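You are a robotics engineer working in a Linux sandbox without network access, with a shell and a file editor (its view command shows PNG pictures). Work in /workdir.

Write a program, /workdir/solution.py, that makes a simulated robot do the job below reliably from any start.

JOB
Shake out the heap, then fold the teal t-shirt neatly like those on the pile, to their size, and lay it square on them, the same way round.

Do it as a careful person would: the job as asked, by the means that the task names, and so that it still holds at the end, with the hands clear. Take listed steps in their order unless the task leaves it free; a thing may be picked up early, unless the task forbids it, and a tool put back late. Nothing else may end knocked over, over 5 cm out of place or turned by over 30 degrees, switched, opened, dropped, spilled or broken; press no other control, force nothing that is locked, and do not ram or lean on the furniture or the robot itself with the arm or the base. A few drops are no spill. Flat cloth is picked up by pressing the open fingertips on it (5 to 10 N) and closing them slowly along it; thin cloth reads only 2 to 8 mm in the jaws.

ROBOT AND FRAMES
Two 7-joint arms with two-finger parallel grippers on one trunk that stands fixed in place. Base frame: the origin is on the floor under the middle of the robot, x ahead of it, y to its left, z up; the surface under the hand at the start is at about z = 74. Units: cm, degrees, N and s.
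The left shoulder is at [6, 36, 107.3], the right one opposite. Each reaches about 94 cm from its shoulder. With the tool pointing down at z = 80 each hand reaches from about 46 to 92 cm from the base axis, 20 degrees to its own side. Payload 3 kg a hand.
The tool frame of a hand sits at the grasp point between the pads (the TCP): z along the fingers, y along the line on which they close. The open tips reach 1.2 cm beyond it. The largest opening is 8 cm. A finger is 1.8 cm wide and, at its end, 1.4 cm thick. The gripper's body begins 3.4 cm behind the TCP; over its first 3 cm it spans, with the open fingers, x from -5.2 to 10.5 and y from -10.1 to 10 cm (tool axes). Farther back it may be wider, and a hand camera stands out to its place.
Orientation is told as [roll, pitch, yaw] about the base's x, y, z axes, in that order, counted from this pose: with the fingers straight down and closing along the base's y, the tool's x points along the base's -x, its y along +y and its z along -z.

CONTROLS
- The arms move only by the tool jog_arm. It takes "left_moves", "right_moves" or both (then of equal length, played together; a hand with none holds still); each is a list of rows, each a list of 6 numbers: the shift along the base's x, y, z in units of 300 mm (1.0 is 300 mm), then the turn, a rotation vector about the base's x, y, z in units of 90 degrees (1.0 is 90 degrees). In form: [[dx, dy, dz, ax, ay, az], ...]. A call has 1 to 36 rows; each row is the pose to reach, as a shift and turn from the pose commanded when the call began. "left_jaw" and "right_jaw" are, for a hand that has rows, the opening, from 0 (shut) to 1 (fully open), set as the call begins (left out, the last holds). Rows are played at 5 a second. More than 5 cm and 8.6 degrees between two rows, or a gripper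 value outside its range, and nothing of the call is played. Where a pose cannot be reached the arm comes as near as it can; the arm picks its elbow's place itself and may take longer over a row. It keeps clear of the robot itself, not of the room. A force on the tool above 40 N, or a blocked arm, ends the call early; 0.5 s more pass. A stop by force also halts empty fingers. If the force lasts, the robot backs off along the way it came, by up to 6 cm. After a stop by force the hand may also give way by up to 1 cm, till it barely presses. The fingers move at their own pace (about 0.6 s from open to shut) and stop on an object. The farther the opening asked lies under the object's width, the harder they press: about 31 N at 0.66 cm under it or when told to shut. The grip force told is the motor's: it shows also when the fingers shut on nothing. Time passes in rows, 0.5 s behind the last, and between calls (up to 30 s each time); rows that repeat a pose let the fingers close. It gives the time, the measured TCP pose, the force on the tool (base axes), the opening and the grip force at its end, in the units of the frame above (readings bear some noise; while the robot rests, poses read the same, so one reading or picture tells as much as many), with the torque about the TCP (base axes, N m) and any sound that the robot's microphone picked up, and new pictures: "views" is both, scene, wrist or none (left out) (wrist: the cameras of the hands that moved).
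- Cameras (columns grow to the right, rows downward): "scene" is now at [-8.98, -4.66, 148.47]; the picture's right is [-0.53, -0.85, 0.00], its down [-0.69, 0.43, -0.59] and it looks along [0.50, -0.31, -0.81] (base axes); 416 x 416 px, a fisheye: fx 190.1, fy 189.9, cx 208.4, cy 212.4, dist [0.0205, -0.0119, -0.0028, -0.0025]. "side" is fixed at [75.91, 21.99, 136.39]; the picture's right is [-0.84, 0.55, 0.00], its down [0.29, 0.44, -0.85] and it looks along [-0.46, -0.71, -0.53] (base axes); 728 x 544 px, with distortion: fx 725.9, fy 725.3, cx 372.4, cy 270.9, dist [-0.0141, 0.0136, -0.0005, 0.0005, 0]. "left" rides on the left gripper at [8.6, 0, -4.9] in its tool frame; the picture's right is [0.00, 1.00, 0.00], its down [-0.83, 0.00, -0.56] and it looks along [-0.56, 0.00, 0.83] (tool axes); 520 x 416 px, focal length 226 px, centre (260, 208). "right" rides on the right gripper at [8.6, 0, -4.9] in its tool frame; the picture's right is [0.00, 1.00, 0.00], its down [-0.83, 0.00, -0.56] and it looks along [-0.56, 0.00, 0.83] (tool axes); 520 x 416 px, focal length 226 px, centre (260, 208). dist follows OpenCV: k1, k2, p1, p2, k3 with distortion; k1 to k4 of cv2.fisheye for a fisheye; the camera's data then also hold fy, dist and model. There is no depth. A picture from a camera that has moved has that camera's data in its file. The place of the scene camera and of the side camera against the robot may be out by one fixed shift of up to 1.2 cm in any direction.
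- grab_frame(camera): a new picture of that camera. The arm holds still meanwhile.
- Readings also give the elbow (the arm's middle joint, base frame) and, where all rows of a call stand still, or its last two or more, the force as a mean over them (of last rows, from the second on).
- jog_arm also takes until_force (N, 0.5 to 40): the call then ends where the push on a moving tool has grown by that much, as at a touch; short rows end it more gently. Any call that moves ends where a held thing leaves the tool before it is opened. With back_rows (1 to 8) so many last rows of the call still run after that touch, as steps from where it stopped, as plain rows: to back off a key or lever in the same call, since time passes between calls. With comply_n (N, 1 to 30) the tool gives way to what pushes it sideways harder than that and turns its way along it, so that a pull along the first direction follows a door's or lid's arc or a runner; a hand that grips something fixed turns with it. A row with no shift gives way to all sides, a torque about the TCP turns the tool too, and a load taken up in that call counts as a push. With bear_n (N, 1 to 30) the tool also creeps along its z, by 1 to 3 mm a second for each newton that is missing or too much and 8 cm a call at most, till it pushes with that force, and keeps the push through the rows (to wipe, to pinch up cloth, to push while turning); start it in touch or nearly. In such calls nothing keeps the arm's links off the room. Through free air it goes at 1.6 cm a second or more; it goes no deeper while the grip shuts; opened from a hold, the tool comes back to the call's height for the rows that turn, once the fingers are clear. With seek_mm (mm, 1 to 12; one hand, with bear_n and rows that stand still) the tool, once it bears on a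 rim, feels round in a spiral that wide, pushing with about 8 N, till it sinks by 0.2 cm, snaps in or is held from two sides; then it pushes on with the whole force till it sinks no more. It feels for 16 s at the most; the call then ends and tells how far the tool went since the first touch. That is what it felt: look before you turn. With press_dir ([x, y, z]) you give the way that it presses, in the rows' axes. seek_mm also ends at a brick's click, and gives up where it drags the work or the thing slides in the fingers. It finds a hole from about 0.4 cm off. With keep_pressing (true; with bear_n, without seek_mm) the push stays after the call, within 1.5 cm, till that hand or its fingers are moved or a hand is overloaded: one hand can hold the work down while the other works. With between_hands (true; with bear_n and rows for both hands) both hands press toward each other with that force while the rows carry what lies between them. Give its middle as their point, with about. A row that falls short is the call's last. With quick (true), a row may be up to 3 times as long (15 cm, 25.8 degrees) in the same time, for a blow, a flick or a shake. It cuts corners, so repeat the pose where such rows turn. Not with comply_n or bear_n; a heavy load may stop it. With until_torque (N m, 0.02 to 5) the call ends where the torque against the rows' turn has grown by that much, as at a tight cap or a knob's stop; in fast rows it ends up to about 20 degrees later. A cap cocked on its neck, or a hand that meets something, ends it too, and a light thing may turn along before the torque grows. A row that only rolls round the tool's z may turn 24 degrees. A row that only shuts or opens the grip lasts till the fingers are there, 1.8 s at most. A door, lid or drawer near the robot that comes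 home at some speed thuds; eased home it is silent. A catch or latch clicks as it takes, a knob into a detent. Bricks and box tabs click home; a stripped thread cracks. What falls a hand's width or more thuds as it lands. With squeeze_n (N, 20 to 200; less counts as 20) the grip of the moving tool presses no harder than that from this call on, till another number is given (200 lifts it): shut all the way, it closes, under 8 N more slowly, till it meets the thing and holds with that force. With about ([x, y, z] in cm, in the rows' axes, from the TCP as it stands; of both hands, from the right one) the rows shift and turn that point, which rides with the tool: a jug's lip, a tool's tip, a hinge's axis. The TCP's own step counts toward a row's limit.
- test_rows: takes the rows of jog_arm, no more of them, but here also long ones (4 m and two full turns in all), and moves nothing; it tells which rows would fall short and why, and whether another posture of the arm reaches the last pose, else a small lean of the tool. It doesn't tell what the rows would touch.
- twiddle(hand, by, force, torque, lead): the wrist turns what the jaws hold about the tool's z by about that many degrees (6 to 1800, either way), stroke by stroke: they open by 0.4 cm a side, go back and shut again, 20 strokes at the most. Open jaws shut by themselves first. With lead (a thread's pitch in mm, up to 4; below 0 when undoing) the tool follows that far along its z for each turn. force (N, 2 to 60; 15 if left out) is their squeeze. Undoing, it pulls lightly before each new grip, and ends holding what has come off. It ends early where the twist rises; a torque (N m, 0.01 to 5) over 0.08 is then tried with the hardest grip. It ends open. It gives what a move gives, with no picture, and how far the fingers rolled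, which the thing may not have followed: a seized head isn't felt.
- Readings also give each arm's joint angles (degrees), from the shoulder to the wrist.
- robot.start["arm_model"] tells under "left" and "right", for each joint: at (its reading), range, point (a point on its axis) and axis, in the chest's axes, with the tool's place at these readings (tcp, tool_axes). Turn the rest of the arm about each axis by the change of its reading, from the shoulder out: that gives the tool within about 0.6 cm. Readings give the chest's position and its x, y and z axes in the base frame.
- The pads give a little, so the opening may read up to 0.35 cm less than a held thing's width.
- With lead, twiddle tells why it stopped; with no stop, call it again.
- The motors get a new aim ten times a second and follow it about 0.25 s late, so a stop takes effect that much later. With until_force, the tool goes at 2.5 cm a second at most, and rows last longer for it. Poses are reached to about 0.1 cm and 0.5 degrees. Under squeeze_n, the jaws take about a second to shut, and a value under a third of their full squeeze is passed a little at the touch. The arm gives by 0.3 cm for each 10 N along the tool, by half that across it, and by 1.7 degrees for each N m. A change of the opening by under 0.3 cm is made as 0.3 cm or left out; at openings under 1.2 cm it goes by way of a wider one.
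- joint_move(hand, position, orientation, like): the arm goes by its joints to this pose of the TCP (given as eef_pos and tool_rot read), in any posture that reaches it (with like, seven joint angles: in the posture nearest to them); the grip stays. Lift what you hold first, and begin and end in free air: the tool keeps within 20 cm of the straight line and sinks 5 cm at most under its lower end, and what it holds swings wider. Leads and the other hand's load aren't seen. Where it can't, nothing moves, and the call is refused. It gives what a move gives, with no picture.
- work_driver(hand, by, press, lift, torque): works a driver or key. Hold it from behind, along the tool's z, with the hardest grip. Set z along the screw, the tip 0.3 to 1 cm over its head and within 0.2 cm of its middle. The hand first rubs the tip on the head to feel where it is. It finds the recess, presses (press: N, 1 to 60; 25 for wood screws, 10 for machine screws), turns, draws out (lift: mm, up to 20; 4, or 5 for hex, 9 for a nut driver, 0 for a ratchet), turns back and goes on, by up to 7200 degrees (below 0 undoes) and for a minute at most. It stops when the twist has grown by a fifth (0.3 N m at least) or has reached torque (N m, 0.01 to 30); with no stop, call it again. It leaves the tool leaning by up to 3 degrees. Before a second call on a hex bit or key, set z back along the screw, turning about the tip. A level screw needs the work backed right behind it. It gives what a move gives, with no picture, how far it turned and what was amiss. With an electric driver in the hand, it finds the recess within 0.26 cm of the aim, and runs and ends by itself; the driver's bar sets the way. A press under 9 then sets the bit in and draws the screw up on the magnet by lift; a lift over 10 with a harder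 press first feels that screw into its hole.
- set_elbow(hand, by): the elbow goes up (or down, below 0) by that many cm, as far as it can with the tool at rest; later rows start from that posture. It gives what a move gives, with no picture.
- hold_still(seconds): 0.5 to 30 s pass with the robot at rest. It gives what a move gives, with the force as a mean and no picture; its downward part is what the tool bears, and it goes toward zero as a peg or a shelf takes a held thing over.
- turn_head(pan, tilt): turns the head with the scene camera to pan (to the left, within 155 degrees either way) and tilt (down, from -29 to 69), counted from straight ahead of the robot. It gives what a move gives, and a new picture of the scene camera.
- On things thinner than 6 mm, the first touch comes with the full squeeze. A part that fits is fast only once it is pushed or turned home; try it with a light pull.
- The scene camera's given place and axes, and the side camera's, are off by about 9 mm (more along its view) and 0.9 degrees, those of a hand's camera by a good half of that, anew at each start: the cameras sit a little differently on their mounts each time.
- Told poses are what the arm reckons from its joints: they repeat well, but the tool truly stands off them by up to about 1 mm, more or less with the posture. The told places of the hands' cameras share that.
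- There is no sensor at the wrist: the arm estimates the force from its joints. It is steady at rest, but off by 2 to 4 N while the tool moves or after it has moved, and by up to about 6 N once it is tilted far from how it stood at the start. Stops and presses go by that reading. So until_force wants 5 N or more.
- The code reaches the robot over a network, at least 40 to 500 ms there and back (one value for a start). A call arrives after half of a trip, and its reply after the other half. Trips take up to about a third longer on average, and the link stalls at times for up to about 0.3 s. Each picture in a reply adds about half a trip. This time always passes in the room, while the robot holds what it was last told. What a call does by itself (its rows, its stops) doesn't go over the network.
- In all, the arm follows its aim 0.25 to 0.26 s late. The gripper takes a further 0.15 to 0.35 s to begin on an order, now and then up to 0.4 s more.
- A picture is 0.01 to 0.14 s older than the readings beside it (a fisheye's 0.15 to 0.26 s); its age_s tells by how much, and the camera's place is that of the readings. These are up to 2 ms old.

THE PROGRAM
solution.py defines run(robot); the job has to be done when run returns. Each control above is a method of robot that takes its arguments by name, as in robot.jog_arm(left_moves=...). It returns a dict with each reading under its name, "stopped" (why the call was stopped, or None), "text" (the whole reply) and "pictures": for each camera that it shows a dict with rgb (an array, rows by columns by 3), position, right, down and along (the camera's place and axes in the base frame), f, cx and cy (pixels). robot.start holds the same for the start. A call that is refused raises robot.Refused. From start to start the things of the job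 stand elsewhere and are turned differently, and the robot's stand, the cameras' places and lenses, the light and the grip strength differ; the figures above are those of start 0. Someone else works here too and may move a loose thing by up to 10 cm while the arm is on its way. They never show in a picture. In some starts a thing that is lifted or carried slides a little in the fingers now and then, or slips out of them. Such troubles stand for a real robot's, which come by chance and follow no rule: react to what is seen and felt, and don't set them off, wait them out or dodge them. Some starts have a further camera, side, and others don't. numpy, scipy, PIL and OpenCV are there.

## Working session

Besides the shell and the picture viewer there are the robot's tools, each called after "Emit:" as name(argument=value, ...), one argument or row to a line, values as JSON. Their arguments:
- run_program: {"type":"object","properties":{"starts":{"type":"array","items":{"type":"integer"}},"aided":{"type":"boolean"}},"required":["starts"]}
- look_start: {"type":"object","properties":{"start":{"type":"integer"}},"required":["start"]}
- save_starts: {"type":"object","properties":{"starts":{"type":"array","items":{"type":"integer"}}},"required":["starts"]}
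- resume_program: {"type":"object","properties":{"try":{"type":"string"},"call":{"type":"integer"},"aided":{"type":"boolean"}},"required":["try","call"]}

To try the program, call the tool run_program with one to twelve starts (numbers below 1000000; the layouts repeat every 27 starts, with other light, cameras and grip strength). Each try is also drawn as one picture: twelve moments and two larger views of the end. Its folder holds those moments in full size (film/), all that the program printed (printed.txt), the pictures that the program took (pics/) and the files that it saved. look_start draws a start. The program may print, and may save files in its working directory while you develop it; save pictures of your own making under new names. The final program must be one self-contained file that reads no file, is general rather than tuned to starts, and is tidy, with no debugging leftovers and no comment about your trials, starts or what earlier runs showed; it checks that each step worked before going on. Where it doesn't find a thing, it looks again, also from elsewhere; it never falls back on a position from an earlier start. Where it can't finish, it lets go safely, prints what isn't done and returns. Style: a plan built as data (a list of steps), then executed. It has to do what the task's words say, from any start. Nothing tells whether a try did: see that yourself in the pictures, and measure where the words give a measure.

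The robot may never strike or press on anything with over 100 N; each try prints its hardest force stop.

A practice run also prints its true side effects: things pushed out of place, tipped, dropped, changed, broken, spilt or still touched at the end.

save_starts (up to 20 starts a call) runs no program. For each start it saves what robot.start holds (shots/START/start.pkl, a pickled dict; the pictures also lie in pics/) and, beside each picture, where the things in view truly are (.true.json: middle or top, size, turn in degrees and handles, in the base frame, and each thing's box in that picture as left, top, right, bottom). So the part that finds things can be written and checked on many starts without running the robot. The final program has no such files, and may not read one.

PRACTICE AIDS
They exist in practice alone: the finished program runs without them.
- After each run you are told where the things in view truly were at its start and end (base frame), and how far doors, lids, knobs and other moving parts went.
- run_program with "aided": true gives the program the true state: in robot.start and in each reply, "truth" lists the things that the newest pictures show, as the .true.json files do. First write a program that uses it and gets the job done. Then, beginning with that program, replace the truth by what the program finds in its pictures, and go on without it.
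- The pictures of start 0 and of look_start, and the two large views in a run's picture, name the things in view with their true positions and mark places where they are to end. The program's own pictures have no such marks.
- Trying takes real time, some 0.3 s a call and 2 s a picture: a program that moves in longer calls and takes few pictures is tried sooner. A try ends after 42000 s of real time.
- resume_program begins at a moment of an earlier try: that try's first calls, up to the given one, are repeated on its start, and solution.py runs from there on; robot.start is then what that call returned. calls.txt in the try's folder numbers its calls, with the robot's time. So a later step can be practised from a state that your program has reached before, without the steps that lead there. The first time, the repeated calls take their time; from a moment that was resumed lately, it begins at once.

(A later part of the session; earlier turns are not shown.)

View /tmp/n12.png

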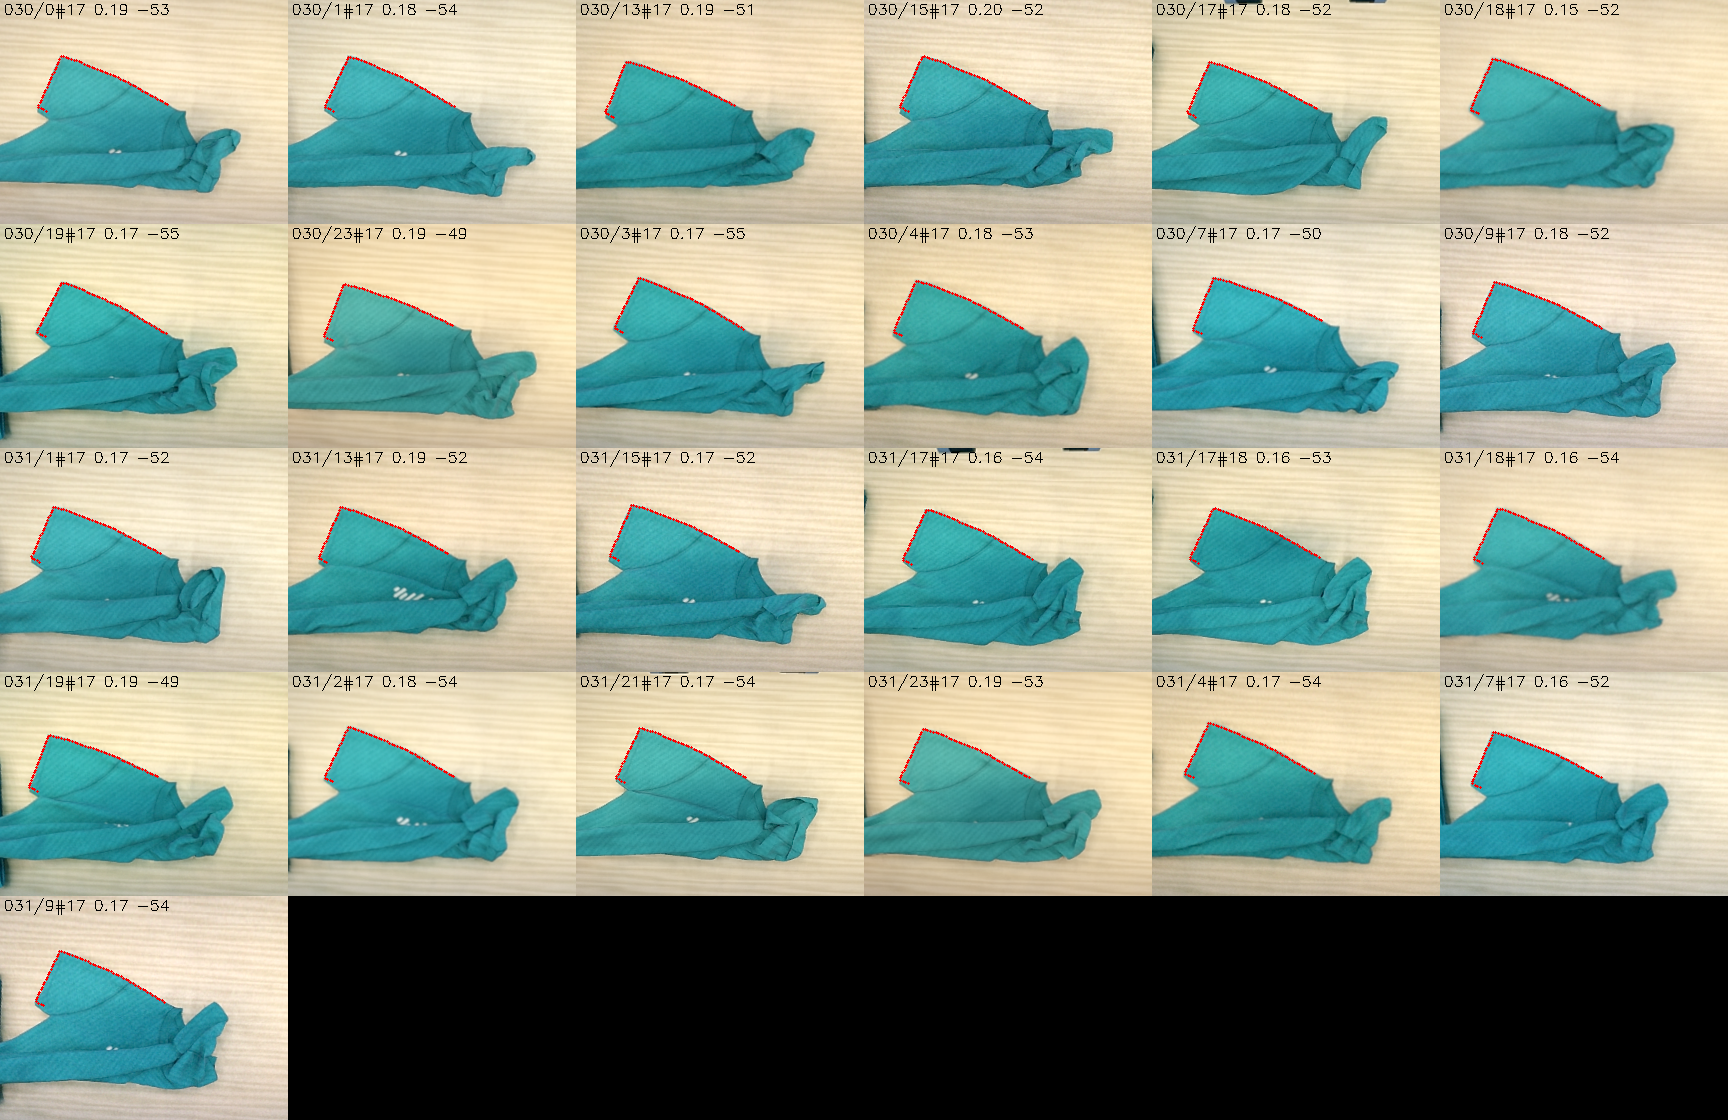

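```bash
cd /workdir && wc -l dev/main.py && sed -n 1,420p dev/main.py
```

```text
1056 dev/main.py
"""Shakes out a heaped t-shirt, folds it like those on the pile and lays it on them.

The right hand lifts the shirt by a tip and the left hand catches its lowest corner. Held so,
it is shaken and laid down, which bares a shoulder. Held by that shoulder and the hem, it is
spread face up. Lifted across its middle and laid back, it has its hem folded under. Pinched
along one side and laid on the pile in a U, it has both sides folded under.

Units are cm, degrees and N, in the robot's base frame. "Near" and "far" are seen from the robot.
"""
import math
import time
from collections import namedtuple

import cv2
import numpy as np
from scipy import ndimage
from scipy.optimize import minimize
from scipy.signal import find_peaks
from scipy.spatial.transform import Rotation, Slerp

# The robot.
HANDS = ("left", "right")
SIDE = {"left": 1, "right": -1}
SHOULDER = {"left": np.array([6, 36, 107.3]), "right": np.array([6, -36, 107.3])}
FINGERTIP = 1.2                 # how far the tips reach beyond the TCP
CLOTH_IN_JAWS = (0.07, 2.0)     # openings that mean a hold on cloth
TUCK = 2.4                      # cloth that a pinch gathers on either side of its ridge
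CALM = 5.5                      # rows of one swing of the hanging shirt

# The workplace.
TABLE = 74.05
TABLE_NEAR_EDGE = 20
PILE_TOP = TABLE + 3.75
FOLDED_TOP = PILE_TOP + 2.5
HANG_AXIS = np.array([42.0, -28.0])     # both hands reach this vertical, one high and one low
CATCH_HEIGHT = 91
PER_CM = 4                      # cells of a map

# The shirt's pattern. Its top edge is given as distances from the middle and drops below the
# collar's two points.
TOP_EDGE = np.array([[0, 3, 5, 7.2, 9, 12, 14, 17, 21, 24, 28, 32, 35.6],
                     [1.75, 1.45, 0.85, 0.2, 1.6, 2.9, 3.8, 5.15, 6.9, 8.5, 11, 13.3, 15.9]])
UNDER_ARM = [(-28.2, 29.0), (-26.9, 26.4)]      # the outline on from there, in the collar's frame
HALF_BODY = 23.7
BODY_LENGTH = 66.8

# Spreading.
SHOULDER_HOLD = (-8.0, 18.0)    # where the shirt is held, in the collar's frame
SPREAD_HEADING = -95
SPREAD_GAP = 7.3                # from the pile to the line of the cross fold

# The cross fold, which takes the hem under.
CROSS_HOLD = {"left": -19.5, "right": 16.0}     # its pinches, from the shirt's middle
CROSS_ALLOWANCE = {"left": 1.0, "right": 0.0}   # their distance from the collar, over the pile's length
CROSS_SHIFT = 15.5              # how far it is carried towards the pile
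CROSS_DRAG = 3.5                # how far it is then drawn on, which pulls both layers smooth

# The side folds.
SIDE_HOLD = {"left": 2.3, "right": 9.2}         # their pinches, from the cross fold and from the collar
SIDE_ALLOWANCE = 0.3            # cloth that goes into the bend
ALL_LAYERS = 0.58               # the opening above which a pinch holds the hem as well as the chest
STRETCH = 0.8                   # how far the hands part to keep the fold line taut
OVERSHOOT = 1.2                 # how far beyond the pile's edge the shirt is let down

REDO_HOLD = (12.5, -8, 0)

# Patting.
PAT_HEIGHT = 1.3                # of the fingertips above the pile
MORE_PATS = []
PAT_INSET = 2.8                 # from its edges

# What passes as neat, and how long to keep trying.
MOST_OVERHANG = 2.3
MOST_ASKEW = (2.2, 6)           # to the side, and in degrees
MOST_CREASED = 5.5              # square cm
MAX_SETBACKS = 10
MAX_SECONDS = 26000


class Setback(Exception):
    """A step did not work out."""


# ---------------------------------------------------------------- geometry

TOOL_DOWN = np.diag([-1.0, 1.0, -1.0])


def unit(vector):
    return np.asarray(vector, float) / np.linalg.norm(vector)


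def at(place, height):
    return np.array([place[0], place[1], height], float)


def along(degrees):
    return np.array([math.cos(math.radians(degrees)), math.sin(math.radians(degrees))])


def heading_of(vector):
    return math.degrees(math.atan2(vector[1], vector[0]))


def distance(a, b):
    return float(np.linalg.norm(np.subtract(a, b)))


def aim(azimuth, tilt, spin=0):
    """Fingers down, then tilted towards an azimuth and spun about their own axis."""
    return Rotation.from_euler("ZYZ", [azimuth, -tilt, spin], degrees=True).as_matrix() @ TOOL_DOWN


def grip(yaw, azimuth=0, tilt=0):
    """Fingers down and closing across the yaw, then tilted towards an azimuth."""
    return aim(azimuth, tilt, yaw - azimuth)


def tilted(rotation, azimuth, tilt):
    return Rotation.from_rotvec(at(along(azimuth - 90), 0) * math.radians(tilt)).as_matrix() @ rotation


def turn_between(start, end):
    return Rotation.from_matrix(end @ start.T).as_rotvec(degrees=True)


class Frame:
    """A place and a heading on the table; its coordinates count ahead and to the left."""

    def __init__(self, origin, heading):
        self.origin, self.heading = np.array(origin, float), heading
        self.axes = np.array([along(heading), along(heading + 90)])
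        self.ahead, self.left = self.axes

    def point(self, ahead, left):
        return self.origin + ahead * self.ahead + left * self.left

    def local(self, points):
        return (np.asarray(points) - self.origin) @ self.axes.T

    def square(self, reach):
        """A grid of points about the origin."""
        marks = np.arange(-reach, reach, 1 / PER_CM)
        return np.dstack(np.meshgrid(marks, marks, indexing="ij")) @ self.axes + self.origin


class Pile(Frame):
    """The folded shirts: their middle, the heading of their collars, their size and their print."""

    def __init__(self, origin, heading, width, length, motif=None):
        super().__init__(origin, heading)
        self.width, self.length, self.motif = width, length, motif

    def hides(self, points):
        """Which points of a top view from the right may show the pile."""
        ahead, left = np.moveaxis(self.local(points), -1, 0)
        return (abs(ahead) < self.length / 2 + 6) & (left > -self.width / 2 - 2)

    def overhang(self, points):
        return (abs(self.local(points)) - [self.length / 2, self.width / 2]).max(-1)


# ---------------------------------------------------------------- seeing

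class Camera:
    """A picture of a hand's camera, whose told place is off by `error` along its own axes."""

    def __init__(self, picture, error=(0, 0, 0)):
        self.rgb = picture["rgb"]
        self.axes = np.array([picture["right"], picture["down"], picture["along"]], float)
        self.position = np.array(picture["position"], float) - error @ self.axes
        self.focal, self.centre = picture["f"], np.array([picture["cx"], picture["cy"]])

    def sample(self, image, points):
        """The image's values where it shows a grid of points."""
        local = (points - self.position) @ self.axes.T
        pixels = local[..., :2] / np.maximum(local[..., 2:], 1e-3) * self.focal + self.centre
        return cv2.remap(image, pixels.astype(np.float32), None, cv2.INTER_LINEAR)

    def chart(self, grid, height):
        """The picture as a map of a level grid of points."""
        return self.sample(self.rgb, np.dstack([grid, np.full(grid.shape[:2], height)]))


def redness(rgb):
    """Red over green: low on the cloth, about 1 on its print and on the table."""
    red, green, _ = np.moveaxis(cv2.GaussianBlur(rgb.astype(np.float32), (0, 0), 1.0), -1, 0)
    return np.minimum((red + 2) / (green + 2), 1)


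def is_teal(rgb, most_red):
    _, green, blue = np.moveaxis(cv2.GaussianBlur(rgb.astype(np.float32), (0, 0), 1.0), -1, 0)
    return (redness(rgb) < most_red) & (blue < 2.1 * green) & (blue > 0.72 * green)


def lit_cloth(rgb):
    """Tells cloth from the table, its shadows and the dark floor, by the cloth's colour in this light."""
    sure = is_teal(rgb, 0.5) & (rgb[..., 1] > 30)
    if not sure.any():
        return sure
    bright = rgb[..., 1] > 0.33 * np.median(rgb[sure, 1])
    return ndimage.binary_opening(is_teal(rgb, np.median(redness(rgb)[sure]) + 0.4) & bright)


def largest_part(mask, weight=1):
    labels, count = ndimage.label(mask)
    if count == 0:
        return mask
    return labels == 1 + np.argmax(ndimage.sum(mask * weight, labels, range(1, count + 1)))


class TopView:
    """The teal cloth on the table, as a map at a given height."""

    CORNER, SIZE = np.array([10, -125]), (92, 158)

    def __init__(self, camera, height, beside=None):
        self.grid = self.CORNER + np.indices([n * PER_CM for n in self.SIZE]).transpose(1, 2, 0) / PER_CM
        self.teal = lit_cloth(camera.chart(self.grid, height)) & (self.grid[..., 0] > TABLE_NEAR_EDGE)
        self.mask = ndimage.binary_fill_holes(self.teal)
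        if beside is not None:
            self.mask = largest_part(self.mask & ~beside.hides(self.grid))
        self.area = self.mask.sum() / PER_CM ** 2
        self.field = (ndimage.distance_transform_edt(~self.mask)
                      - ndimage.distance_transform_edt(self.mask)) / PER_CM
        self.outline = self.grid[self.mask & ~ndimage.binary_erosion(self.mask)]

    def read(self, layer, points):
        cells = np.moveaxis((np.asarray(points) - self.CORNER) * PER_CM, -1, 0)
        return ndimage.map_coordinates(layer, cells, order=1, mode="nearest")

    def outside(self, points):
        """How far points lie outside the cloth; below zero on it."""
        return self.read(self.field, points)

    def edge(self, start, direction):
        """How far the cloth goes on from a point of it, or None."""
        steps = np.arange(0, 30, 0.1)
        off = self.outside(start + steps[:, None] * direction) > 0
        return steps[off.argmax()] if off.any() and not off[0] else None

    def print_middle(self, collar):
        """The middle of the print on the chest, or None if no print shows."""
        chest = np.mgrid[-31:-11:0.25, -13:13:0.25].reshape(2, -1).T @ collar.axes + collar.origin
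        ink = self.read((self.mask & ~self.teal).astype(float), chest)
        return ink @ chest / ink.sum() if ink.mean() > 0.05 else None


class Shape:
    """A stretch of outline, with the cloth to its left, that can be fitted to a top view."""

    def __init__(self, corners, spacing=0.7):
        corners = np.array(corners, float)
        run = np.r_[0, np.cumsum(np.linalg.norm(np.diff(corners, axis=0), axis=1))]
        marks = np.arange(0, run[-1], spacing)
        self.points = np.stack([np.interp(marks, run, column) for column in corners.T], -1)
        tangent = np.gradient(ndimage.uniform_filter1d(self.points, 5, axis=0, mode="nearest"), axis=0)
        self.outward = tangent[:, ::-1] * [1, -1] / np.linalg.norm(tangent, axis=1)[:, None]

    def misfit(self, view, poses):
        """From 0 for a perfect match to above 1, for poses given as x, y and heading."""
        poses = np.asarray(poses, float)
        cos, sin = np.cos(np.radians(poses[..., 2])), np.sin(np.radians(poses[..., 2]))
        axes = np.stack([np.stack([cos, sin], -1), np.stack([-sin, cos], -1)], -2)
        points, outward = self.points @ axes + poses[..., None, :2], self.outward @ axes
        return (np.minimum(abs(view.outside(points)), 1)
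                + 0.3 * (view.outside(points - 2 * outward) > 0)
                + 0.3 * (view.outside(points + 2 * outward) < 0)).mean(-1)

    def fit(self, view, poses, worst):
        """The best frame near any of the poses, or None if it fits too badly."""
        if not poses:
            return None
        poses = np.array(poses)
        misfits = np.concatenate([self.misfit(view, poses[i:i + 2000]) for i in range(0, len(poses), 2000)])
        simplex = np.vstack([np.zeros(3), np.diag([0.6, 0.6, 3])])
        best = min((minimize(lambda pose: self.misfit(view, pose), poses[i], method="Nelder-Mead",
                             options=dict(initial_simplex=poses[i] + simplex, xatol=0.03, fatol=0.002))
                    for i in np.argsort(misfits)[:5]), key=lambda result: result.fun)
        return Frame(best.x[:2], (best.x[2] + 180) % 360 - 180) if best.fun < worst else None


def top_edge(right, left):
    """The shirt's top edge between two distances to the left of the collar's middle."""
    marks = np.r_[-TOP_EDGE[0][:0:-1], TOP_EDGE[0]]
    marks = np.r_[right, marks[(marks > right) & (marks < left)], left]
    return np.stack([-np.interp(abs(marks), *TOP_EDGE), marks], -1)


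def folded_shape(width, length):
    collar = top_edge(-width / 2, width / 2) + [length / 2, 0]
    return Shape([*collar, (-length / 2, width / 2), (-length / 2, -width / 2), collar[0]], 1.0)


def locate_collar(view, corners, anchor, expected, radius):
    """The collar's frame, between its two points and heading away from the hem.

    It is found by a stretch of the shirt's outline, of which the anchor point has to show.
    """
    poses = []
    for heading in expected.heading + np.arange(-28, 29, 4):
        places = view.outline[::2] - Frame((0, 0), heading).point(*anchor)
        poses += [(*place, heading) for place in places[np.linalg.norm(places - expected.origin, axis=1) < radius]]
    return Shape(corners).fit(view, poses, 0.5)


def locate_shoulder(camera, pile):
    """The collar's frame of the shaken shirt, by the sleeve that lies flat; None if none does."""
    edge = top_edge(10, TOP_EDGE[0][-1])
    view = TopView(camera, TABLE + 0.4, pile)
    return locate_collar(view, [*edge, *UNDER_ARM], edge[-1], Frame([48, -75], -52), 22)


def locate_pile(camera):
    """Fits a folded shirt to the picture, then measures it from edge to edge."""
    view = TopView(camera, PILE_TOP - 0.7)
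    deep = view.grid[::4, ::4][view.field[::4, ::4] < -11.5]
    poses = [(*place, heading) for place in deep[::1 + len(deep) // 150] for heading in range(-180, 180, 6)]
    frame = folded_shape(28, 35.5).fit(view, poses, 0.6)
    if frame is None:
        return None

    def reach(direction, starts):
        found = [view.edge(frame.point(*start), direction) for start in starts]
        found = [value for value in found if value is not None]
        return np.median(found) if found else np.nan

    sides = [(ahead, 0) for ahead in range(-14, 13, 2)]
    left, right = reach(frame.left, sides), reach(-frame.left, sides)
    fold = reach(-frame.ahead, [(0, left) for left in range(-10, 11, 2)])
    neck = reach(frame.ahead, [(0, left) for left in (-1, 0, 1)]) + TOP_EDGE[1][0]
    if np.isnan(left + right + fold + neck):
        return None
    return Pile(frame.point((neck - fold) / 2, (left - right) / 2), frame.heading, left + right, neck + fold)


def locate_print(camera, pile, height):
    """The frame of a shirt on or near the pile, found by the pile's print; None if none shows."""
    best, found = 0.7, None
    for turn in range(-24, 25):
        frame = Frame(pile.origin, pile.heading + turn)
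        scores = cv2.matchTemplate(redness(camera.chart(frame.square(23), height)), pile.motif, cv2.TM_CCOEFF_NORMED)
        if scores.max() > best:
            shift = np.subtract(np.unravel_index(scores.argmax(), scores.shape), len(scores) // 2) / PER_CM
            best, found = scores.max(), Frame(frame.point(*shift), frame.heading)
    return found


def relocate_pile(camera, pile):
    """The pile where it lies now, in case it was moved."""
    frame = locate_print(camera, pile, PILE_TOP)
    if frame is None or (distance(frame.origin, pile.origin) < 1.3 and abs(frame.heading - pile.heading) < 3.5):
        return pile
    return Pile(frame.origin, frame.heading, pile.width, pile.length, pile.motif)


def survey_top(camera, pile):
    """The points that the cloth on the pile covers, and the area of its creases."""
    grid = pile.square(26)
    rgb = camera.chart(grid, FOLDED_TOP - 0.5)
    teal = lit_cloth(rgb)
    cloth = largest_part(ndimage.binary_fill_holes(teal))
    plain = ndimage.binary_erosion(cloth & teal, iterations=7)
    shade = np.log(cv2.GaussianBlur(rgb[..., 1].astype(np.float32), (0, 0), 1.2) + 5)
    creased = cv2.morphologyEx(shade, cv2.MORPH_BLACKHAT, np.ones((9, 9))) > 0.12
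    return grid[cloth], (creased & plain).sum() / PER_CM ** 2


def locate_tips(view, pile):
    """Where the cloth sticks out, farthest first, as frames on it that head outwards."""
    if view.area < 100:
        return []
    middle = view.grid[view.mask].mean(0)
    outline = view.outline[pile.local(view.outline)[:, 1] < -pile.width / 2 - 5]
    outline = outline[(np.linalg.norm(outline - SHOULDER["right"][:2], axis=1) < 78) & (outline[:, 0] > 25)]
    tips = []
    while len(outline) and len(tips) < 3:
        tip = outline[np.linalg.norm(outline - middle, axis=1).argmax()]
        root = view.grid[view.mask & (np.linalg.norm(view.grid - tip, axis=-1) < 5)].mean(0)
        tips.append(Frame(root, heading_of(tip - root)))
        outline = outline[np.linalg.norm(outline - tip, axis=1) > 12]
    return tips


def locate_chest(camera, planned):
    """The collar's frame near a planned one, and whether the print shows; None if it isn't flat."""
    view = TopView(camera, TABLE + 0.6)
    collar = locate_collar(view, top_edge(-14, 11), (-TOP_EDGE[1][0], 0), planned, 14)
    if collar is None:
        return None
    middle = view.print_middle(collar)
    if middle is None:
        return collar, False
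    return Frame(collar.origin, heading_of(collar.origin - middle)), True


def hanging_tips(camera):
    """Rays to the downward tips of the cloth that hangs about the hang axis."""
    reach = distance(HANG_AXIS, camera.position[:2])
    forward = at(unit(HANG_AXIS - camera.position[:2]), 0)
    across, up = np.meshgrid(np.arange(-24, 24, 0.2), np.arange(-0.2 * reach, reach, 0.2))
    rays = reach * forward + across[..., None] * np.cross([0, 0, 1], forward) + up[..., None] * [0, 0, 1]
    mask = camera.sample(is_teal(camera.rgb, 0.4).astype(np.float32), camera.position + rays) > 0.5
    mask = ndimage.binary_opening(ndimage.binary_closing(mask, iterations=2), iterations=2)
    mask = largest_part(mask, up > 0.25 * reach)
    if mask.sum() < 500:
        return []
    lowest = np.where(mask.any(0), mask.argmax(0), len(mask))
    tips = []
    for column in find_peaks(-ndimage.gaussian_filter1d(lowest.astype(float), 2), prominence=7)[0]:
        row = min(lowest[max(column - 3, 0):column + 4].min(), len(mask) - 1)
        labels = ndimage.label(mask[row:row + 10])[0]
        if labels[:, column].any():
            middle = np.nonzero(labels == labels[:, column].max())[1].mean()
            tips.append(unit(rays[row, round(middle)]))
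    return tips


def locate_lowest_tip(first, second):
    """The lowest tip of the hanging cloth, from two pictures; None if they show none."""
```

```bash
cd /workdir && sed -n 420,900p dev/main.py
```

```text
    """The lowest tip of the hanging cloth, from two pictures; None if they show none."""
    rays = hanging_tips(second)
    if not rays:
        return None
    ray = min(rays, key=lambda tip: tip[2])
    axis = distance(HANG_AXIS, second.position[:2]) / np.linalg.norm(ray[:2])
    gap, reach = 2.5, axis - 5
    for other in hanging_tips(first):
        lengths = np.linalg.lstsq(np.c_[ray, -other], first.position - second.position, rcond=None)[0]
        apart = distance(second.position + lengths[0] * ray, first.position + lengths[1] * other)
        if apart < gap and abs(lengths[0] - axis) < 14:
            gap, reach = apart, lengths[0]
    return second.position + reach * ray


# ---------------------------------------------------------------- moving

class Arms:
    """The robot, with its latest readings and pictures."""

    def __init__(self, robot):
        self.robot, self.readings, self.cameras = robot, robot.start, {}
        self.camera_errors = {hand: np.zeros(3) for hand in HANDS}

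    def call(self, control, **arguments):
        self.readings = getattr(self.robot, control)(**arguments)
        pictures = self.readings.get("pictures") or {}
        self.cameras = {hand: Camera(pictures[hand], self.camera_errors[hand]) for hand in HANDS if hand in pictures}

    def position(self, hand):
        return np.array(self.readings[hand + "_eef_pos"], float)

    def pose(self, hand):
        turn = Rotation.from_euler("xyz", self.readings[hand + "_tool_rot"], degrees=True)
        return self.position(hand), turn.as_matrix() @ TOOL_DOWN

    def holds(self, hand):
        return CLOTH_IN_JAWS[0] < self.readings[hand + "_opening"] < CLOTH_IN_JAWS[1]

    def span(self):
        return distance(self.position("left"), self.position("right"))

    def clear_elbow(self):
        """Raises the right elbow if it has swung over towards the left arm."""
        base = SHOULDER["right"][:2]
        arm = Frame(base, heading_of(self.position("right")[:2] - base))
        if arm.local(self.readings["right_elbow"][:2])[1] > 4.5:
            self.call("set_elbow", hand="right", by=15)

    def unwind(self, hand, position, tilt):
        """Takes an empty hand to a place by its joints, into the posture that it began in."""
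        try:
            self.call("joint_move", hand=hand, position=list(map(float, position)), orientation=[0, tilt, 0],
                      like=list(self.robot.start[hand + "_joint angles"]))
        except self.robot.Refused as refusal:
            print(f"The {hand} arm keeps its posture: {refusal}")

    def jog(self, rows, jaw, options):
        """Plays poses for one or both hands in one call."""
        arguments = dict(options)
        for hand, poses in rows.items():
            position, rotation = self.pose(hand)
            arguments[hand + "_moves"] = [[*map(float, (place - position) / 30),
                                           *map(float, turn_between(rotation, turn) / 90)]
                                          for place, turn in poses]
            if max(map(step_between, [(position, rotation)] + poses, poses)) > 4.9:
                arguments["quick"] = True
            if jaw is not None:
                arguments[hand + "_jaw"] = jaw
        self.call("jog_arm", **arguments)

    def follow(self, rows, jaw, options):
        """Plays poses, goes on where a row fell short, and checks that no hold was lost."""
        holding = [hand for hand in rows if self.holds(hand) and jaw is None]
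        by_feel = "bear_n" in options or "until_force" in options
        shortfalls = 0
        while True:
            count = len(next(iter(rows.values())))
            played = min(count, 36)
            self.jog({hand: poses[:played] for hand, poses in rows.items()}, jaw, options)
            if any(not self.holds(hand) for hand in holding):
                raise Setback("the shirt slipped out of the fingers")
            if by_feel:
                return
            if self.readings.get("stopped"):
                raise Setback(f"the arm was stopped ({self.readings['stopped']})")
            off = np.max([[step_between(self.pose(hand), pose) for pose in poses[:played]]
                          for hand, poses in rows.items()], axis=0)
            if off[-1] < 2.5 and played == count:
                return
            if off[-1] >= 2.5:
                shortfalls += 1
                if shortfalls > 3:
                    raise Setback("an arm cannot reach where it should go")
                self.clear_elbow()
                played = min(int(off.argmin()) + 1, count - 1)
            rest = Motion(self, *rows).to(speed=8, ramp=1, **{hand: poses[played] for hand, poses in rows.items()})
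            rows = {hand: rest.poses[hand][1:] + poses[played + 1:] for hand, poses in rows.items()}


def step_between(start, end, degrees_per_cm=1.72):
    """The length of a step between two poses, be it a shift or a turn."""
    return max(distance(start[0], end[0]), np.linalg.norm(turn_between(start[1], end[1])) / degrees_per_cm)


def eased(hand, position, rotation):
    """Leans the hand where its wrist would come too near to its own shoulder."""
    for _ in range(40):
        fingers = rotation[:, 2]
        wrist = position - 20.7 * fingers - SHOULDER[hand]
        axis = np.cross(wrist, fingers)
        if math.hypot(wrist @ fingers, np.linalg.norm(axis) - 8.8) >= 23:
            break
        rotation = Rotation.from_rotvec(0.02 * unit(axis)).as_matrix() @ rotation
    return position, rotation


class Motion:
    """A chain of poses, one a row, for one hand or both."""

    def __init__(self, arms, *hands):
        self.arms = arms
        self.poses = {hand: [arms.pose(hand)] for hand in hands or HANDS}

    def to(self, speed=11, ramp=2.5, **targets):
        """Goes through one pose or a list of them for each hand; a rotation of None is kept.

        The speed is in cm a row. It builds up and dies down over `ramp` rows, which leaves
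        hanging cloth at rest if that is the time of one swing.
        """
        targets = {hand: way if isinstance(way, list) else [way] for hand, way in targets.items()}
        legs = max(map(len, targets.values()))
        ways = {}
        for hand, poses in self.poses.items():
            way = ways[hand] = [poses[-1]]
            for position, rotation in targets.get(hand, []):
                way.append((np.array(position, float), way[-1][1] if rotation is None else rotation))
            way += [way[-1]] * (legs + 1 - len(way))
        lengths = [max(1e-3, *(step_between(way[i], way[i + 1], 2 if speed > 4.8 else 1.7) for way in ways.values()))
                   for i in range(legs)]
        run = np.r_[0, np.cumsum(lengths)]
        count = math.ceil(run[-1] / speed)
        window = np.clip(ramp - np.arange(math.ceil(ramp)), 0, 1) / ramp
        marks = np.clip(np.arange(1, count + len(window))[:, None] - np.arange(len(window)), 0, count)
        marks = marks / count * run[-1]
        for hand, way in ways.items():
            positions = [np.interp(marks, run, column) @ window for column in np.transpose([p for p, _ in way])]
            rotations = Slerp(run, Rotation.from_matrix([r for _, r in way]))(np.minimum(marks @ window, run[-1]))
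            self.poses[hand] += zip(np.transpose(positions), rotations.as_matrix())
        return self

    def through(self, *stations, **pace):
        """Goes through stations that each give a pose for every hand."""
        return self.to(**{hand: [station[hand] for station in stations] for hand in self.poses}, **pace)

    def rise(self, height, **pace):
        return self.to(**{hand: (poses[-1][0] + [0, 0, height], None) for hand, poses in self.poses.items()}, **pace)

    def back(self, length, **pace):
        """Draws the fingers back along themselves."""
        return self.to(**{hand: (poses[-1][0] - length * poses[-1][1][:, 2], None)
                          for hand, poses in self.poses.items()}, **pace)

    def shake(self, height):
        for poses in self.poses.values():
            position, rotation = poses[-1]
            poses += [(position + [0, 0, height], rotation), (position, rotation)] * 2
        return self

    def wait(self, rows):
        for poses in self.poses.values():
            poses += [poses[-1]] * rows
        return self

    def play(self, jaw=None, **options):
        rows = {hand: [eased(hand, *pose) for pose in poses[1:]] for hand, poses in self.poses.items()}
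        self.arms.follow(rows, jaw, options)


# ---------------------------------------------------------------- handling cloth

LOOK_TILT = 15
LOOK_DOWN = aim(0, -LOOK_TILT)
LEFT_PARKED = ([40, 24, 116], LOOK_DOWN)


def pinch(arms, poses, inward=0.0, enough=lambda hand: True):
    """Pinches up flat cloth with each hand at its pose, which is given on the cloth's surface.

    A hand that comes up empty, or at first without `enough`, spreads the cloth again and has
    another go: harder, and nearer to the other hand by `inward`.
    """
    def above(height):
        return {hand: (poses[hand][0] + [0, 0, FINGERTIP + height], poses[hand][1]) for hand in hands}

    hands = list(poses)
    Motion(arms, *hands).through(above(9)).through(above(1.1), speed=4, ramp=2).wait(1).play(jaw=1)
    for attempt, force in enumerate((8, 10, 12)):
        Motion(arms, *hands).wait(8).play(bear_n=force)
        Motion(arms, *hands).wait(1).play(jaw=0, bear_n=force)
        hands = [hand for hand in poses if not arms.holds(hand) or not (attempt or enough(hand))]
        if not hands:
            return
        if inward:
            between = unit(poses["left"][0] - poses["right"][0])
            poses = {hand: (place - SIDE[hand] * inward * between, turn) for hand, (place, turn) in poses.items()}
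        Motion(arms, *hands).wait(6).play(jaw=1, bear_n=force)
        Motion(arms, *hands).rise(2.5, speed=2, ramp=1).through(above(2.5), above(1.1), speed=3, ramp=1).play()
    raise Setback("the fingers did not get hold of the cloth")


def tauten(arms, most, force):
    """Draws the hands apart till the cloth between them is taut, and gives their distance."""
    if most > 0.5:
        goal = arms.position("right") + most * unit(arms.position("right") - arms.position("left"))
        Motion(arms, "right").to(speed=0.5, ramp=1, right=(goal, None)).play(until_force=force)
    return arms.span()


def let_go(arms, *hands, back):
    """Opens the hands a little and draws them out of the cloth."""
    return Motion(arms, *hands).wait(3).back(back, speed=4 if back < 6 else 11)


def look_down(arms, motion, **places):
    """Ends a motion with the hands' cameras above some places, and takes their pictures."""
    motion.to(**{hand: (place, LOOK_DOWN) for hand, place in places.items()}).wait(1).play(jaw=0.45, views="wrist")
    return arms.cameras


def search(arms, hand, places, locate, camera=None):
    """Looks for something in a picture at hand, then from each of the places; None if in vain."""
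    found = locate(camera) if camera else None
    for place in places:
        if found:
            break
        found = locate(look_down(arms, Motion(arms, hand), **{hand: place})[hand])
    return found


def find_chest(arms, camera, planned):
    """The collar's frame of the shirt that was just laid down, and whether it lies face up."""
    found = search(arms, "right", [at(planned.point(-6, -12), 120)],
                   lambda picture: locate_chest(picture, planned), camera)
    if not found:
        raise Setback("the shirt does not lie flat")
    return found


def hang_pose(height):
    azimuth, tilt = np.interp(height, [145, 166], [70, 80]), np.interp(height, [112, 145, 166], [0, 55, 80])
    return at(HANG_AXIS, height), grip(np.interp(height, [112, 145], [80, azimuth]), azimuth, tilt)


def watch_pose(azimuth):
    """Where the left hand looks at the lower end of the hanging shirt."""
    return at(HANG_AXIS - 27 * along(azimuth), 100), aim(azimuth, 60)


def hand_over(job):
    """Passes what the left hand holds to the right hand, by way of the top of the pile."""
    arms, spot = job.arms, job.pile.point(-3, -2)
    if arms.position("right")[1] > -60:
        look_down(arms, Motion(arms, "right").rise(8), right=[48, -68, 122])
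    slanted = aim(-70, 40)
    height = min(arms.position("left")[2], 125)
    Motion(arms, "left").to(speed=7, left=[([40, -34, height], slanted), ([40, -34, 92], None),
                                           (at(spot, 86), None), (at(spot, PILE_TOP + 2.5), None)]).play()
    let_go(arms, "left", back=7).to(left=LEFT_PARKED).play(jaw=0.45)
    trail = heading_of(spot - [40, -40])
    pinch(arms, {"right": (at(spot - 2.5 * along(trail), PILE_TOP + 0.3), grip(trail))})


def pick_up(job):
    """Pinches the shirt where it sticks out most; if it lies wholly on the pile, there."""
    arms, pile = job.arms, job.pile
    tips = search(arms, "right", [[54, -50, 122], [50, -78, 130], [48, -40, 134]],
                  lambda camera: locate_tips(TopView(camera, TABLE + 0.7, pile), pile))
    if tips:
        tip = tips[job.missed_tips % len(tips)]
        pose = at(tip.origin, TABLE), grip((tip.heading + 30) % 180 - 30)
    elif job.near_pile:
        pose = at(pile.point(*REDO_HOLD[:2]), PILE_TOP + 2), grip(pile.heading + REDO_HOLD[2])
    else:
        raise Setback("the shirt is nowhere to be seen")
    try:
        pinch(arms, {"right": pose})
    except Setback:
        job.missed_tips += 1
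        raise


def cross_line(pile):
    """Where the spread shirt's middle is to lie: just clear of the pile, in reach of both hands."""
    frame = Frame([max(62, pile.origin[0] + 3), 0], SPREAD_HEADING)
    corners = [pile.point(end * pile.length / 2, -pile.width / 2) for end in (-1, 1)]
    return Frame(frame.point(frame.local(corners)[:, 0].max() + SPREAD_GAP, 0), SPREAD_HEADING)


def lay_sideways(job, span):
    """Hangs the shirt by one side, shakes it and lays it down, moving away from the robot.

    The hands begin at a hem corner (left) and a shoulder (right), `span` apart on the cloth.
    This turns over a shirt that was taken by its near side.
    """
    arms, pile = job.arms, job.pile
    line = cross_line(pile)
    shoulder = pile.length + SHOULDER_HOLD[0]
    hem, side = 2 * HALF_BODY - 4, HALF_BODY + SHOULDER_HOLD[1] - TUCK

    def station(out_left, out_right, up_left=0, up_right=0, lean=20):
        left, right = hem - out_left + up_left, side - out_right + up_right
        run = math.sqrt(span ** 2 - (left - right) ** 2 - (out_left - out_right) ** 2)
        places = line.point(shoulder - run, out_left - HALF_BODY), line.point(shoulder, out_right - HALF_BODY)
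        return {"left": (at(places[0], TABLE + left), grip(line.heading, -40, lean)),
                "right": (at(places[1], TABLE + right), grip(line.heading + 10, -35, lean))}

    lifted = {"left": ([38, -27, 106], grip(-75, -65, 40)), "right": ([54, -68, 102], grip(-60))}
    clear_of_pile = {"left": ([43, -33, 124], grip(-80, -65, 45)), "right": ([48, -80, 124], grip(-75, -35, 20))}
    hang = Motion(arms).through(lifted, clear_of_pile, station(14, 10, 26, 25)).shake(9)
    hang.through(station(-2, -13, 15, 3), ramp=CALM).play()
    span = tauten(arms, 5, 5) - 0.3
    Motion(arms).through(station(-3, -3, 1), station(33, 33, 1, lean=25), station(38, 39.5, 3, 3, lean=28),
                         speed=4, ramp=3).wait(1).play()
    cameras = look_down(arms, let_go(arms, back=6), left=LEFT_PARKED[0], right=at(line.point(22, -6), 124))
    return cameras["right"], Frame(line.point(pile.length + 1, 0), line.heading)


def side_station(place, height, heading, span, leans):
    """Both hands on a side fold, given by its middle and the heading of the collar."""
    return {hand: (at(place - SIDE[hand] * span / 2 * along(heading), height),
                   tilted(grip(heading), heading + 90, lean)) for hand, lean in zip(HANDS, leans)}


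def hover(job, span, rest=0):
    """The side fold high over the pile's right edge, with `rest` degrees still to turn."""
    pile = job.pile
    place = pile.point(job.hold, pile.width / 2 + OVERSHOOT - 25)
    return side_station(place, 129, pile.heading - rest, span, np.multiply((-30, 25), 1 - rest / 70))


# ---------------------------------------------------------------- the steps

class Job:
    """What is known so far."""

    def __init__(self, robot):
        self.arms = Arms(robot)
        self.pile = self.first_pile = self.collar = self.fold = self.hold = None
        self.missed_tips = 0
        self.near_pile = False


def find_pile(job):
    arms = job.arms
    cameras = look_down(arms, Motion(arms).rise(4), left=[46, -3, 120], right=[52, -52, 124])
    job.pile = search(arms, "left", [[44, 8, 130], [54, -12, 124]], locate_pile, cameras["left"])
    job.pile = job.pile or locate_pile(cameras["right"])
    if job.pile is None:
        raise Setback("the pile is nowhere to be seen")


def measure_pile(job):
    """Views the pile with the right hand turned two ways, which also shows the cameras' errors."""
    arms, rough, overview = job.arms, job.pile, job.arms.cameras["left"]
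    Motion(arms, "left").to(left=LEFT_PARKED).play(jaw=1)
    cameras, yaw = [], 170
    for turn in (0, yaw):
        pose = at(rough.origin + 3 * along(turn), 120), aim(turn, -LOOK_TILT)
        Motion(arms, "right").to(right=pose).wait(1).play(jaw=1, views="wrist")
        cameras.append(arms.cameras["right"])
    Motion(arms, "right").to(right=([54, -40, 122], aim(yaw / 2, -LOOK_TILT))).play()
    piles = [locate_pile(camera) for camera in cameras]
    if None in piles or distance(piles[0].origin, piles[1].origin) > 4.5:
        raise Setback("the two views of the pile do not agree")
    error = np.linalg.solve(np.eye(2) - Frame((0, 0), yaw).axes.T, piles[0].origin - piles[1].origin)
    arms.camera_errors["right"] = cameras[0].axes @ at(error, 0)
    heading, width, length = np.mean([(pile.heading, pile.width, pile.length) for pile in piles], axis=0)
    motif = redness(cameras[0].chart(Frame(piles[0].origin, heading).square(11), PILE_TOP))
    job.pile = job.first_pile = Pile(piles[0].origin - error, heading, width, length, motif)
    seen = locate_print(overview, job.pile, PILE_TOP)
    if seen and distance(seen.origin, job.pile.origin) < 2.5:
        arms.camera_errors["left"] = overview.axes @ at(seen.origin - job.pile.origin, 0)


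def hang_up(job):
    """Gets the shirt hanging from the right hand alone, whichever hand holds it now."""
    arms = job.arms
    if arms.holds("right"):
        let_go(arms, "left", back=8).to(left=LEFT_PARKED).play(jaw=1)
    elif arms.holds("left"):
        hand_over(job)
    else:
        pick_up(job)
    start = arms.position("right")
    way = [(start + [0, 0, 12], None)] if start[2] < 100 else []
    way += [hang_pose(height) for height in (112, 145) if height > start[2]] + [hang_pose(166)]
    aside = [LEFT_PARKED] * (len(way) - 1) + [([54, 4, 110], grip(-60))]
    Motion(arms).to(right=way, left=aside).wait(1).play(views="wrist")
    job.pile = relocate_pile(arms.cameras["left"], job.pile)


def catch_corner(job):
    """The left hand takes the lowest tip, which is a corner of the shirt."""
    arms, misses = job.arms, 0
    for _ in range(7):
        cameras = []
        for azimuth in (-138, -110):
            Motion(arms, "left").to(left=watch_pose(azimuth)).wait(1).play(jaw=1, views="wrist")
            cameras.append(arms.cameras["left"])
        if not arms.holds("right"):
            raise Setback("the shirt slipped out of the fingers")
        tip, height = locate_lowest_tip(*cameras), arms.position("right")[2]
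        excess = 18 if tip is None else tip[2] - CATCH_HEIGHT
        if excess > 7 and height > 128:
            Motion(arms, "right").to(ramp=CALM, right=hang_pose(max(height - excess, 126))).play()
        elif tip is not None:
            azimuth = np.clip(heading_of(tip - cameras[1].position), -130, -105)
            goal, forward = tip + [0, 0, 3.8 + 0.5 * misses], at(along(azimuth), 0)
            reach = Motion(arms, "left").to(ramp=2, left=(goal - 12 * forward, aim(azimuth, 85)))
            reach.to(speed=4.5, ramp=2, left=(goal + (1.5, 0, 3)[misses % 3] * forward, None)).play()
            Motion(arms, "left").wait(1).play(jaw=0)
            if arms.holds("left"):
                return
            misses += 1
            let_go(arms, "left", back=13).play(jaw=1)
    raise Setback("the left hand did not catch the lowest corner")


def shake_out(job):
    """Stretches the shirt between the hands, shakes it and lays it down towards the robot."""
    arms = job.arms
    span = arms.span() - 0.5
    start = (arms.position("left") + arms.position("right")) / 2
    middle = -18 - span / 2
    azimuth = heading_of(arms.pose("left")[1][:, 2])

    def swung(share):
        centre = start + (np.array([50, middle + 4, 130]) - start) * share
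        half = (span / 2 - math.sin(math.pi * share)) * np.r_[0, -along(90 - 90 * share)[0], along(90 - 90 * share)[1]]
        return {"left": (centre - half, aim(azimuth + (-80 - azimuth) * share ** 2, 85 - 40 * share)),
                "right": (centre + half, aim(80 - 80 * share, 80 - 35 * share))}

    def level(x, height):
        return {"left": ([x, middle + span / 2, height], aim(-65, 40)),
                "right": ([x, middle - span / 2, height], aim(-20, 40))}

    Motion(arms).through(*map(swung, np.linspace(0.2, 1, 5))).shake(10).through(level(66, 126), ramp=CALM).play()
    Motion(arms).through(level(36, 92), speed=4.7, ramp=4).play()
    camera = look_down(arms, let_go(arms, "right", back=8), right=[48, -66, 122])["right"]
    arms.clear_elbow()
    if span < 62:
        raise Setback("the shirt was not held by two opposite corners")
    job.collar = search(arms, "right", [[54, -58, 126]], lambda picture: locate_shoulder(picture, job.pile), camera)
    if job.collar is None:
        raise Setback("no shoulder lies flat")


def spread(job):
    """Lays the shirt out, and turns it over till it lies face up."""
    arms = job.arms
    pinch(arms, {"right": (at(job.collar.point(*SHOULDER_HOLD), TABLE), grip(job.collar.heading + 12))})
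    job.near_pile = True
    for _ in range(3):
        camera, planned = lay_sideways(job, BODY_LENGTH + SHOULDER_HOLD[0] - 6.4)
        job.collar, face_up = find_chest(arms, camera, planned)
        if face_up:
            return
        hem = job.collar.point(7.8 - BODY_LENGTH, 4 - HALF_BODY)
        shoulder = job.collar.point(SHOULDER_HOLD[0], -SHOULDER_HOLD[1])
        pinch(arms, {"left": (at(hem, PILE_TOP), grip(job.collar.heading)),
                     "right": (at(shoulder, TABLE), grip(job.collar.heading - 12))}, inward=2)
    raise Setback("the shirt does not come to lie face up")


def fold_across(job):
    """Lifts the shirt across its middle till the hem hangs free, and lays it back over the hem."""
    arms, collar, pile = job.arms, job.collar, job.pile
    places = {hand: collar.point(-pile.length - CROSS_ALLOWANCE[hand], CROSS_HOLD[hand]) for hand in HANDS}
    strain = {"left": np.clip(distance(places["left"], SHOULDER["left"][:2]) - 76, 0, 7), "right": 0}
    pinch(arms, {hand: (at(places[hand], TABLE + 0.3),
```

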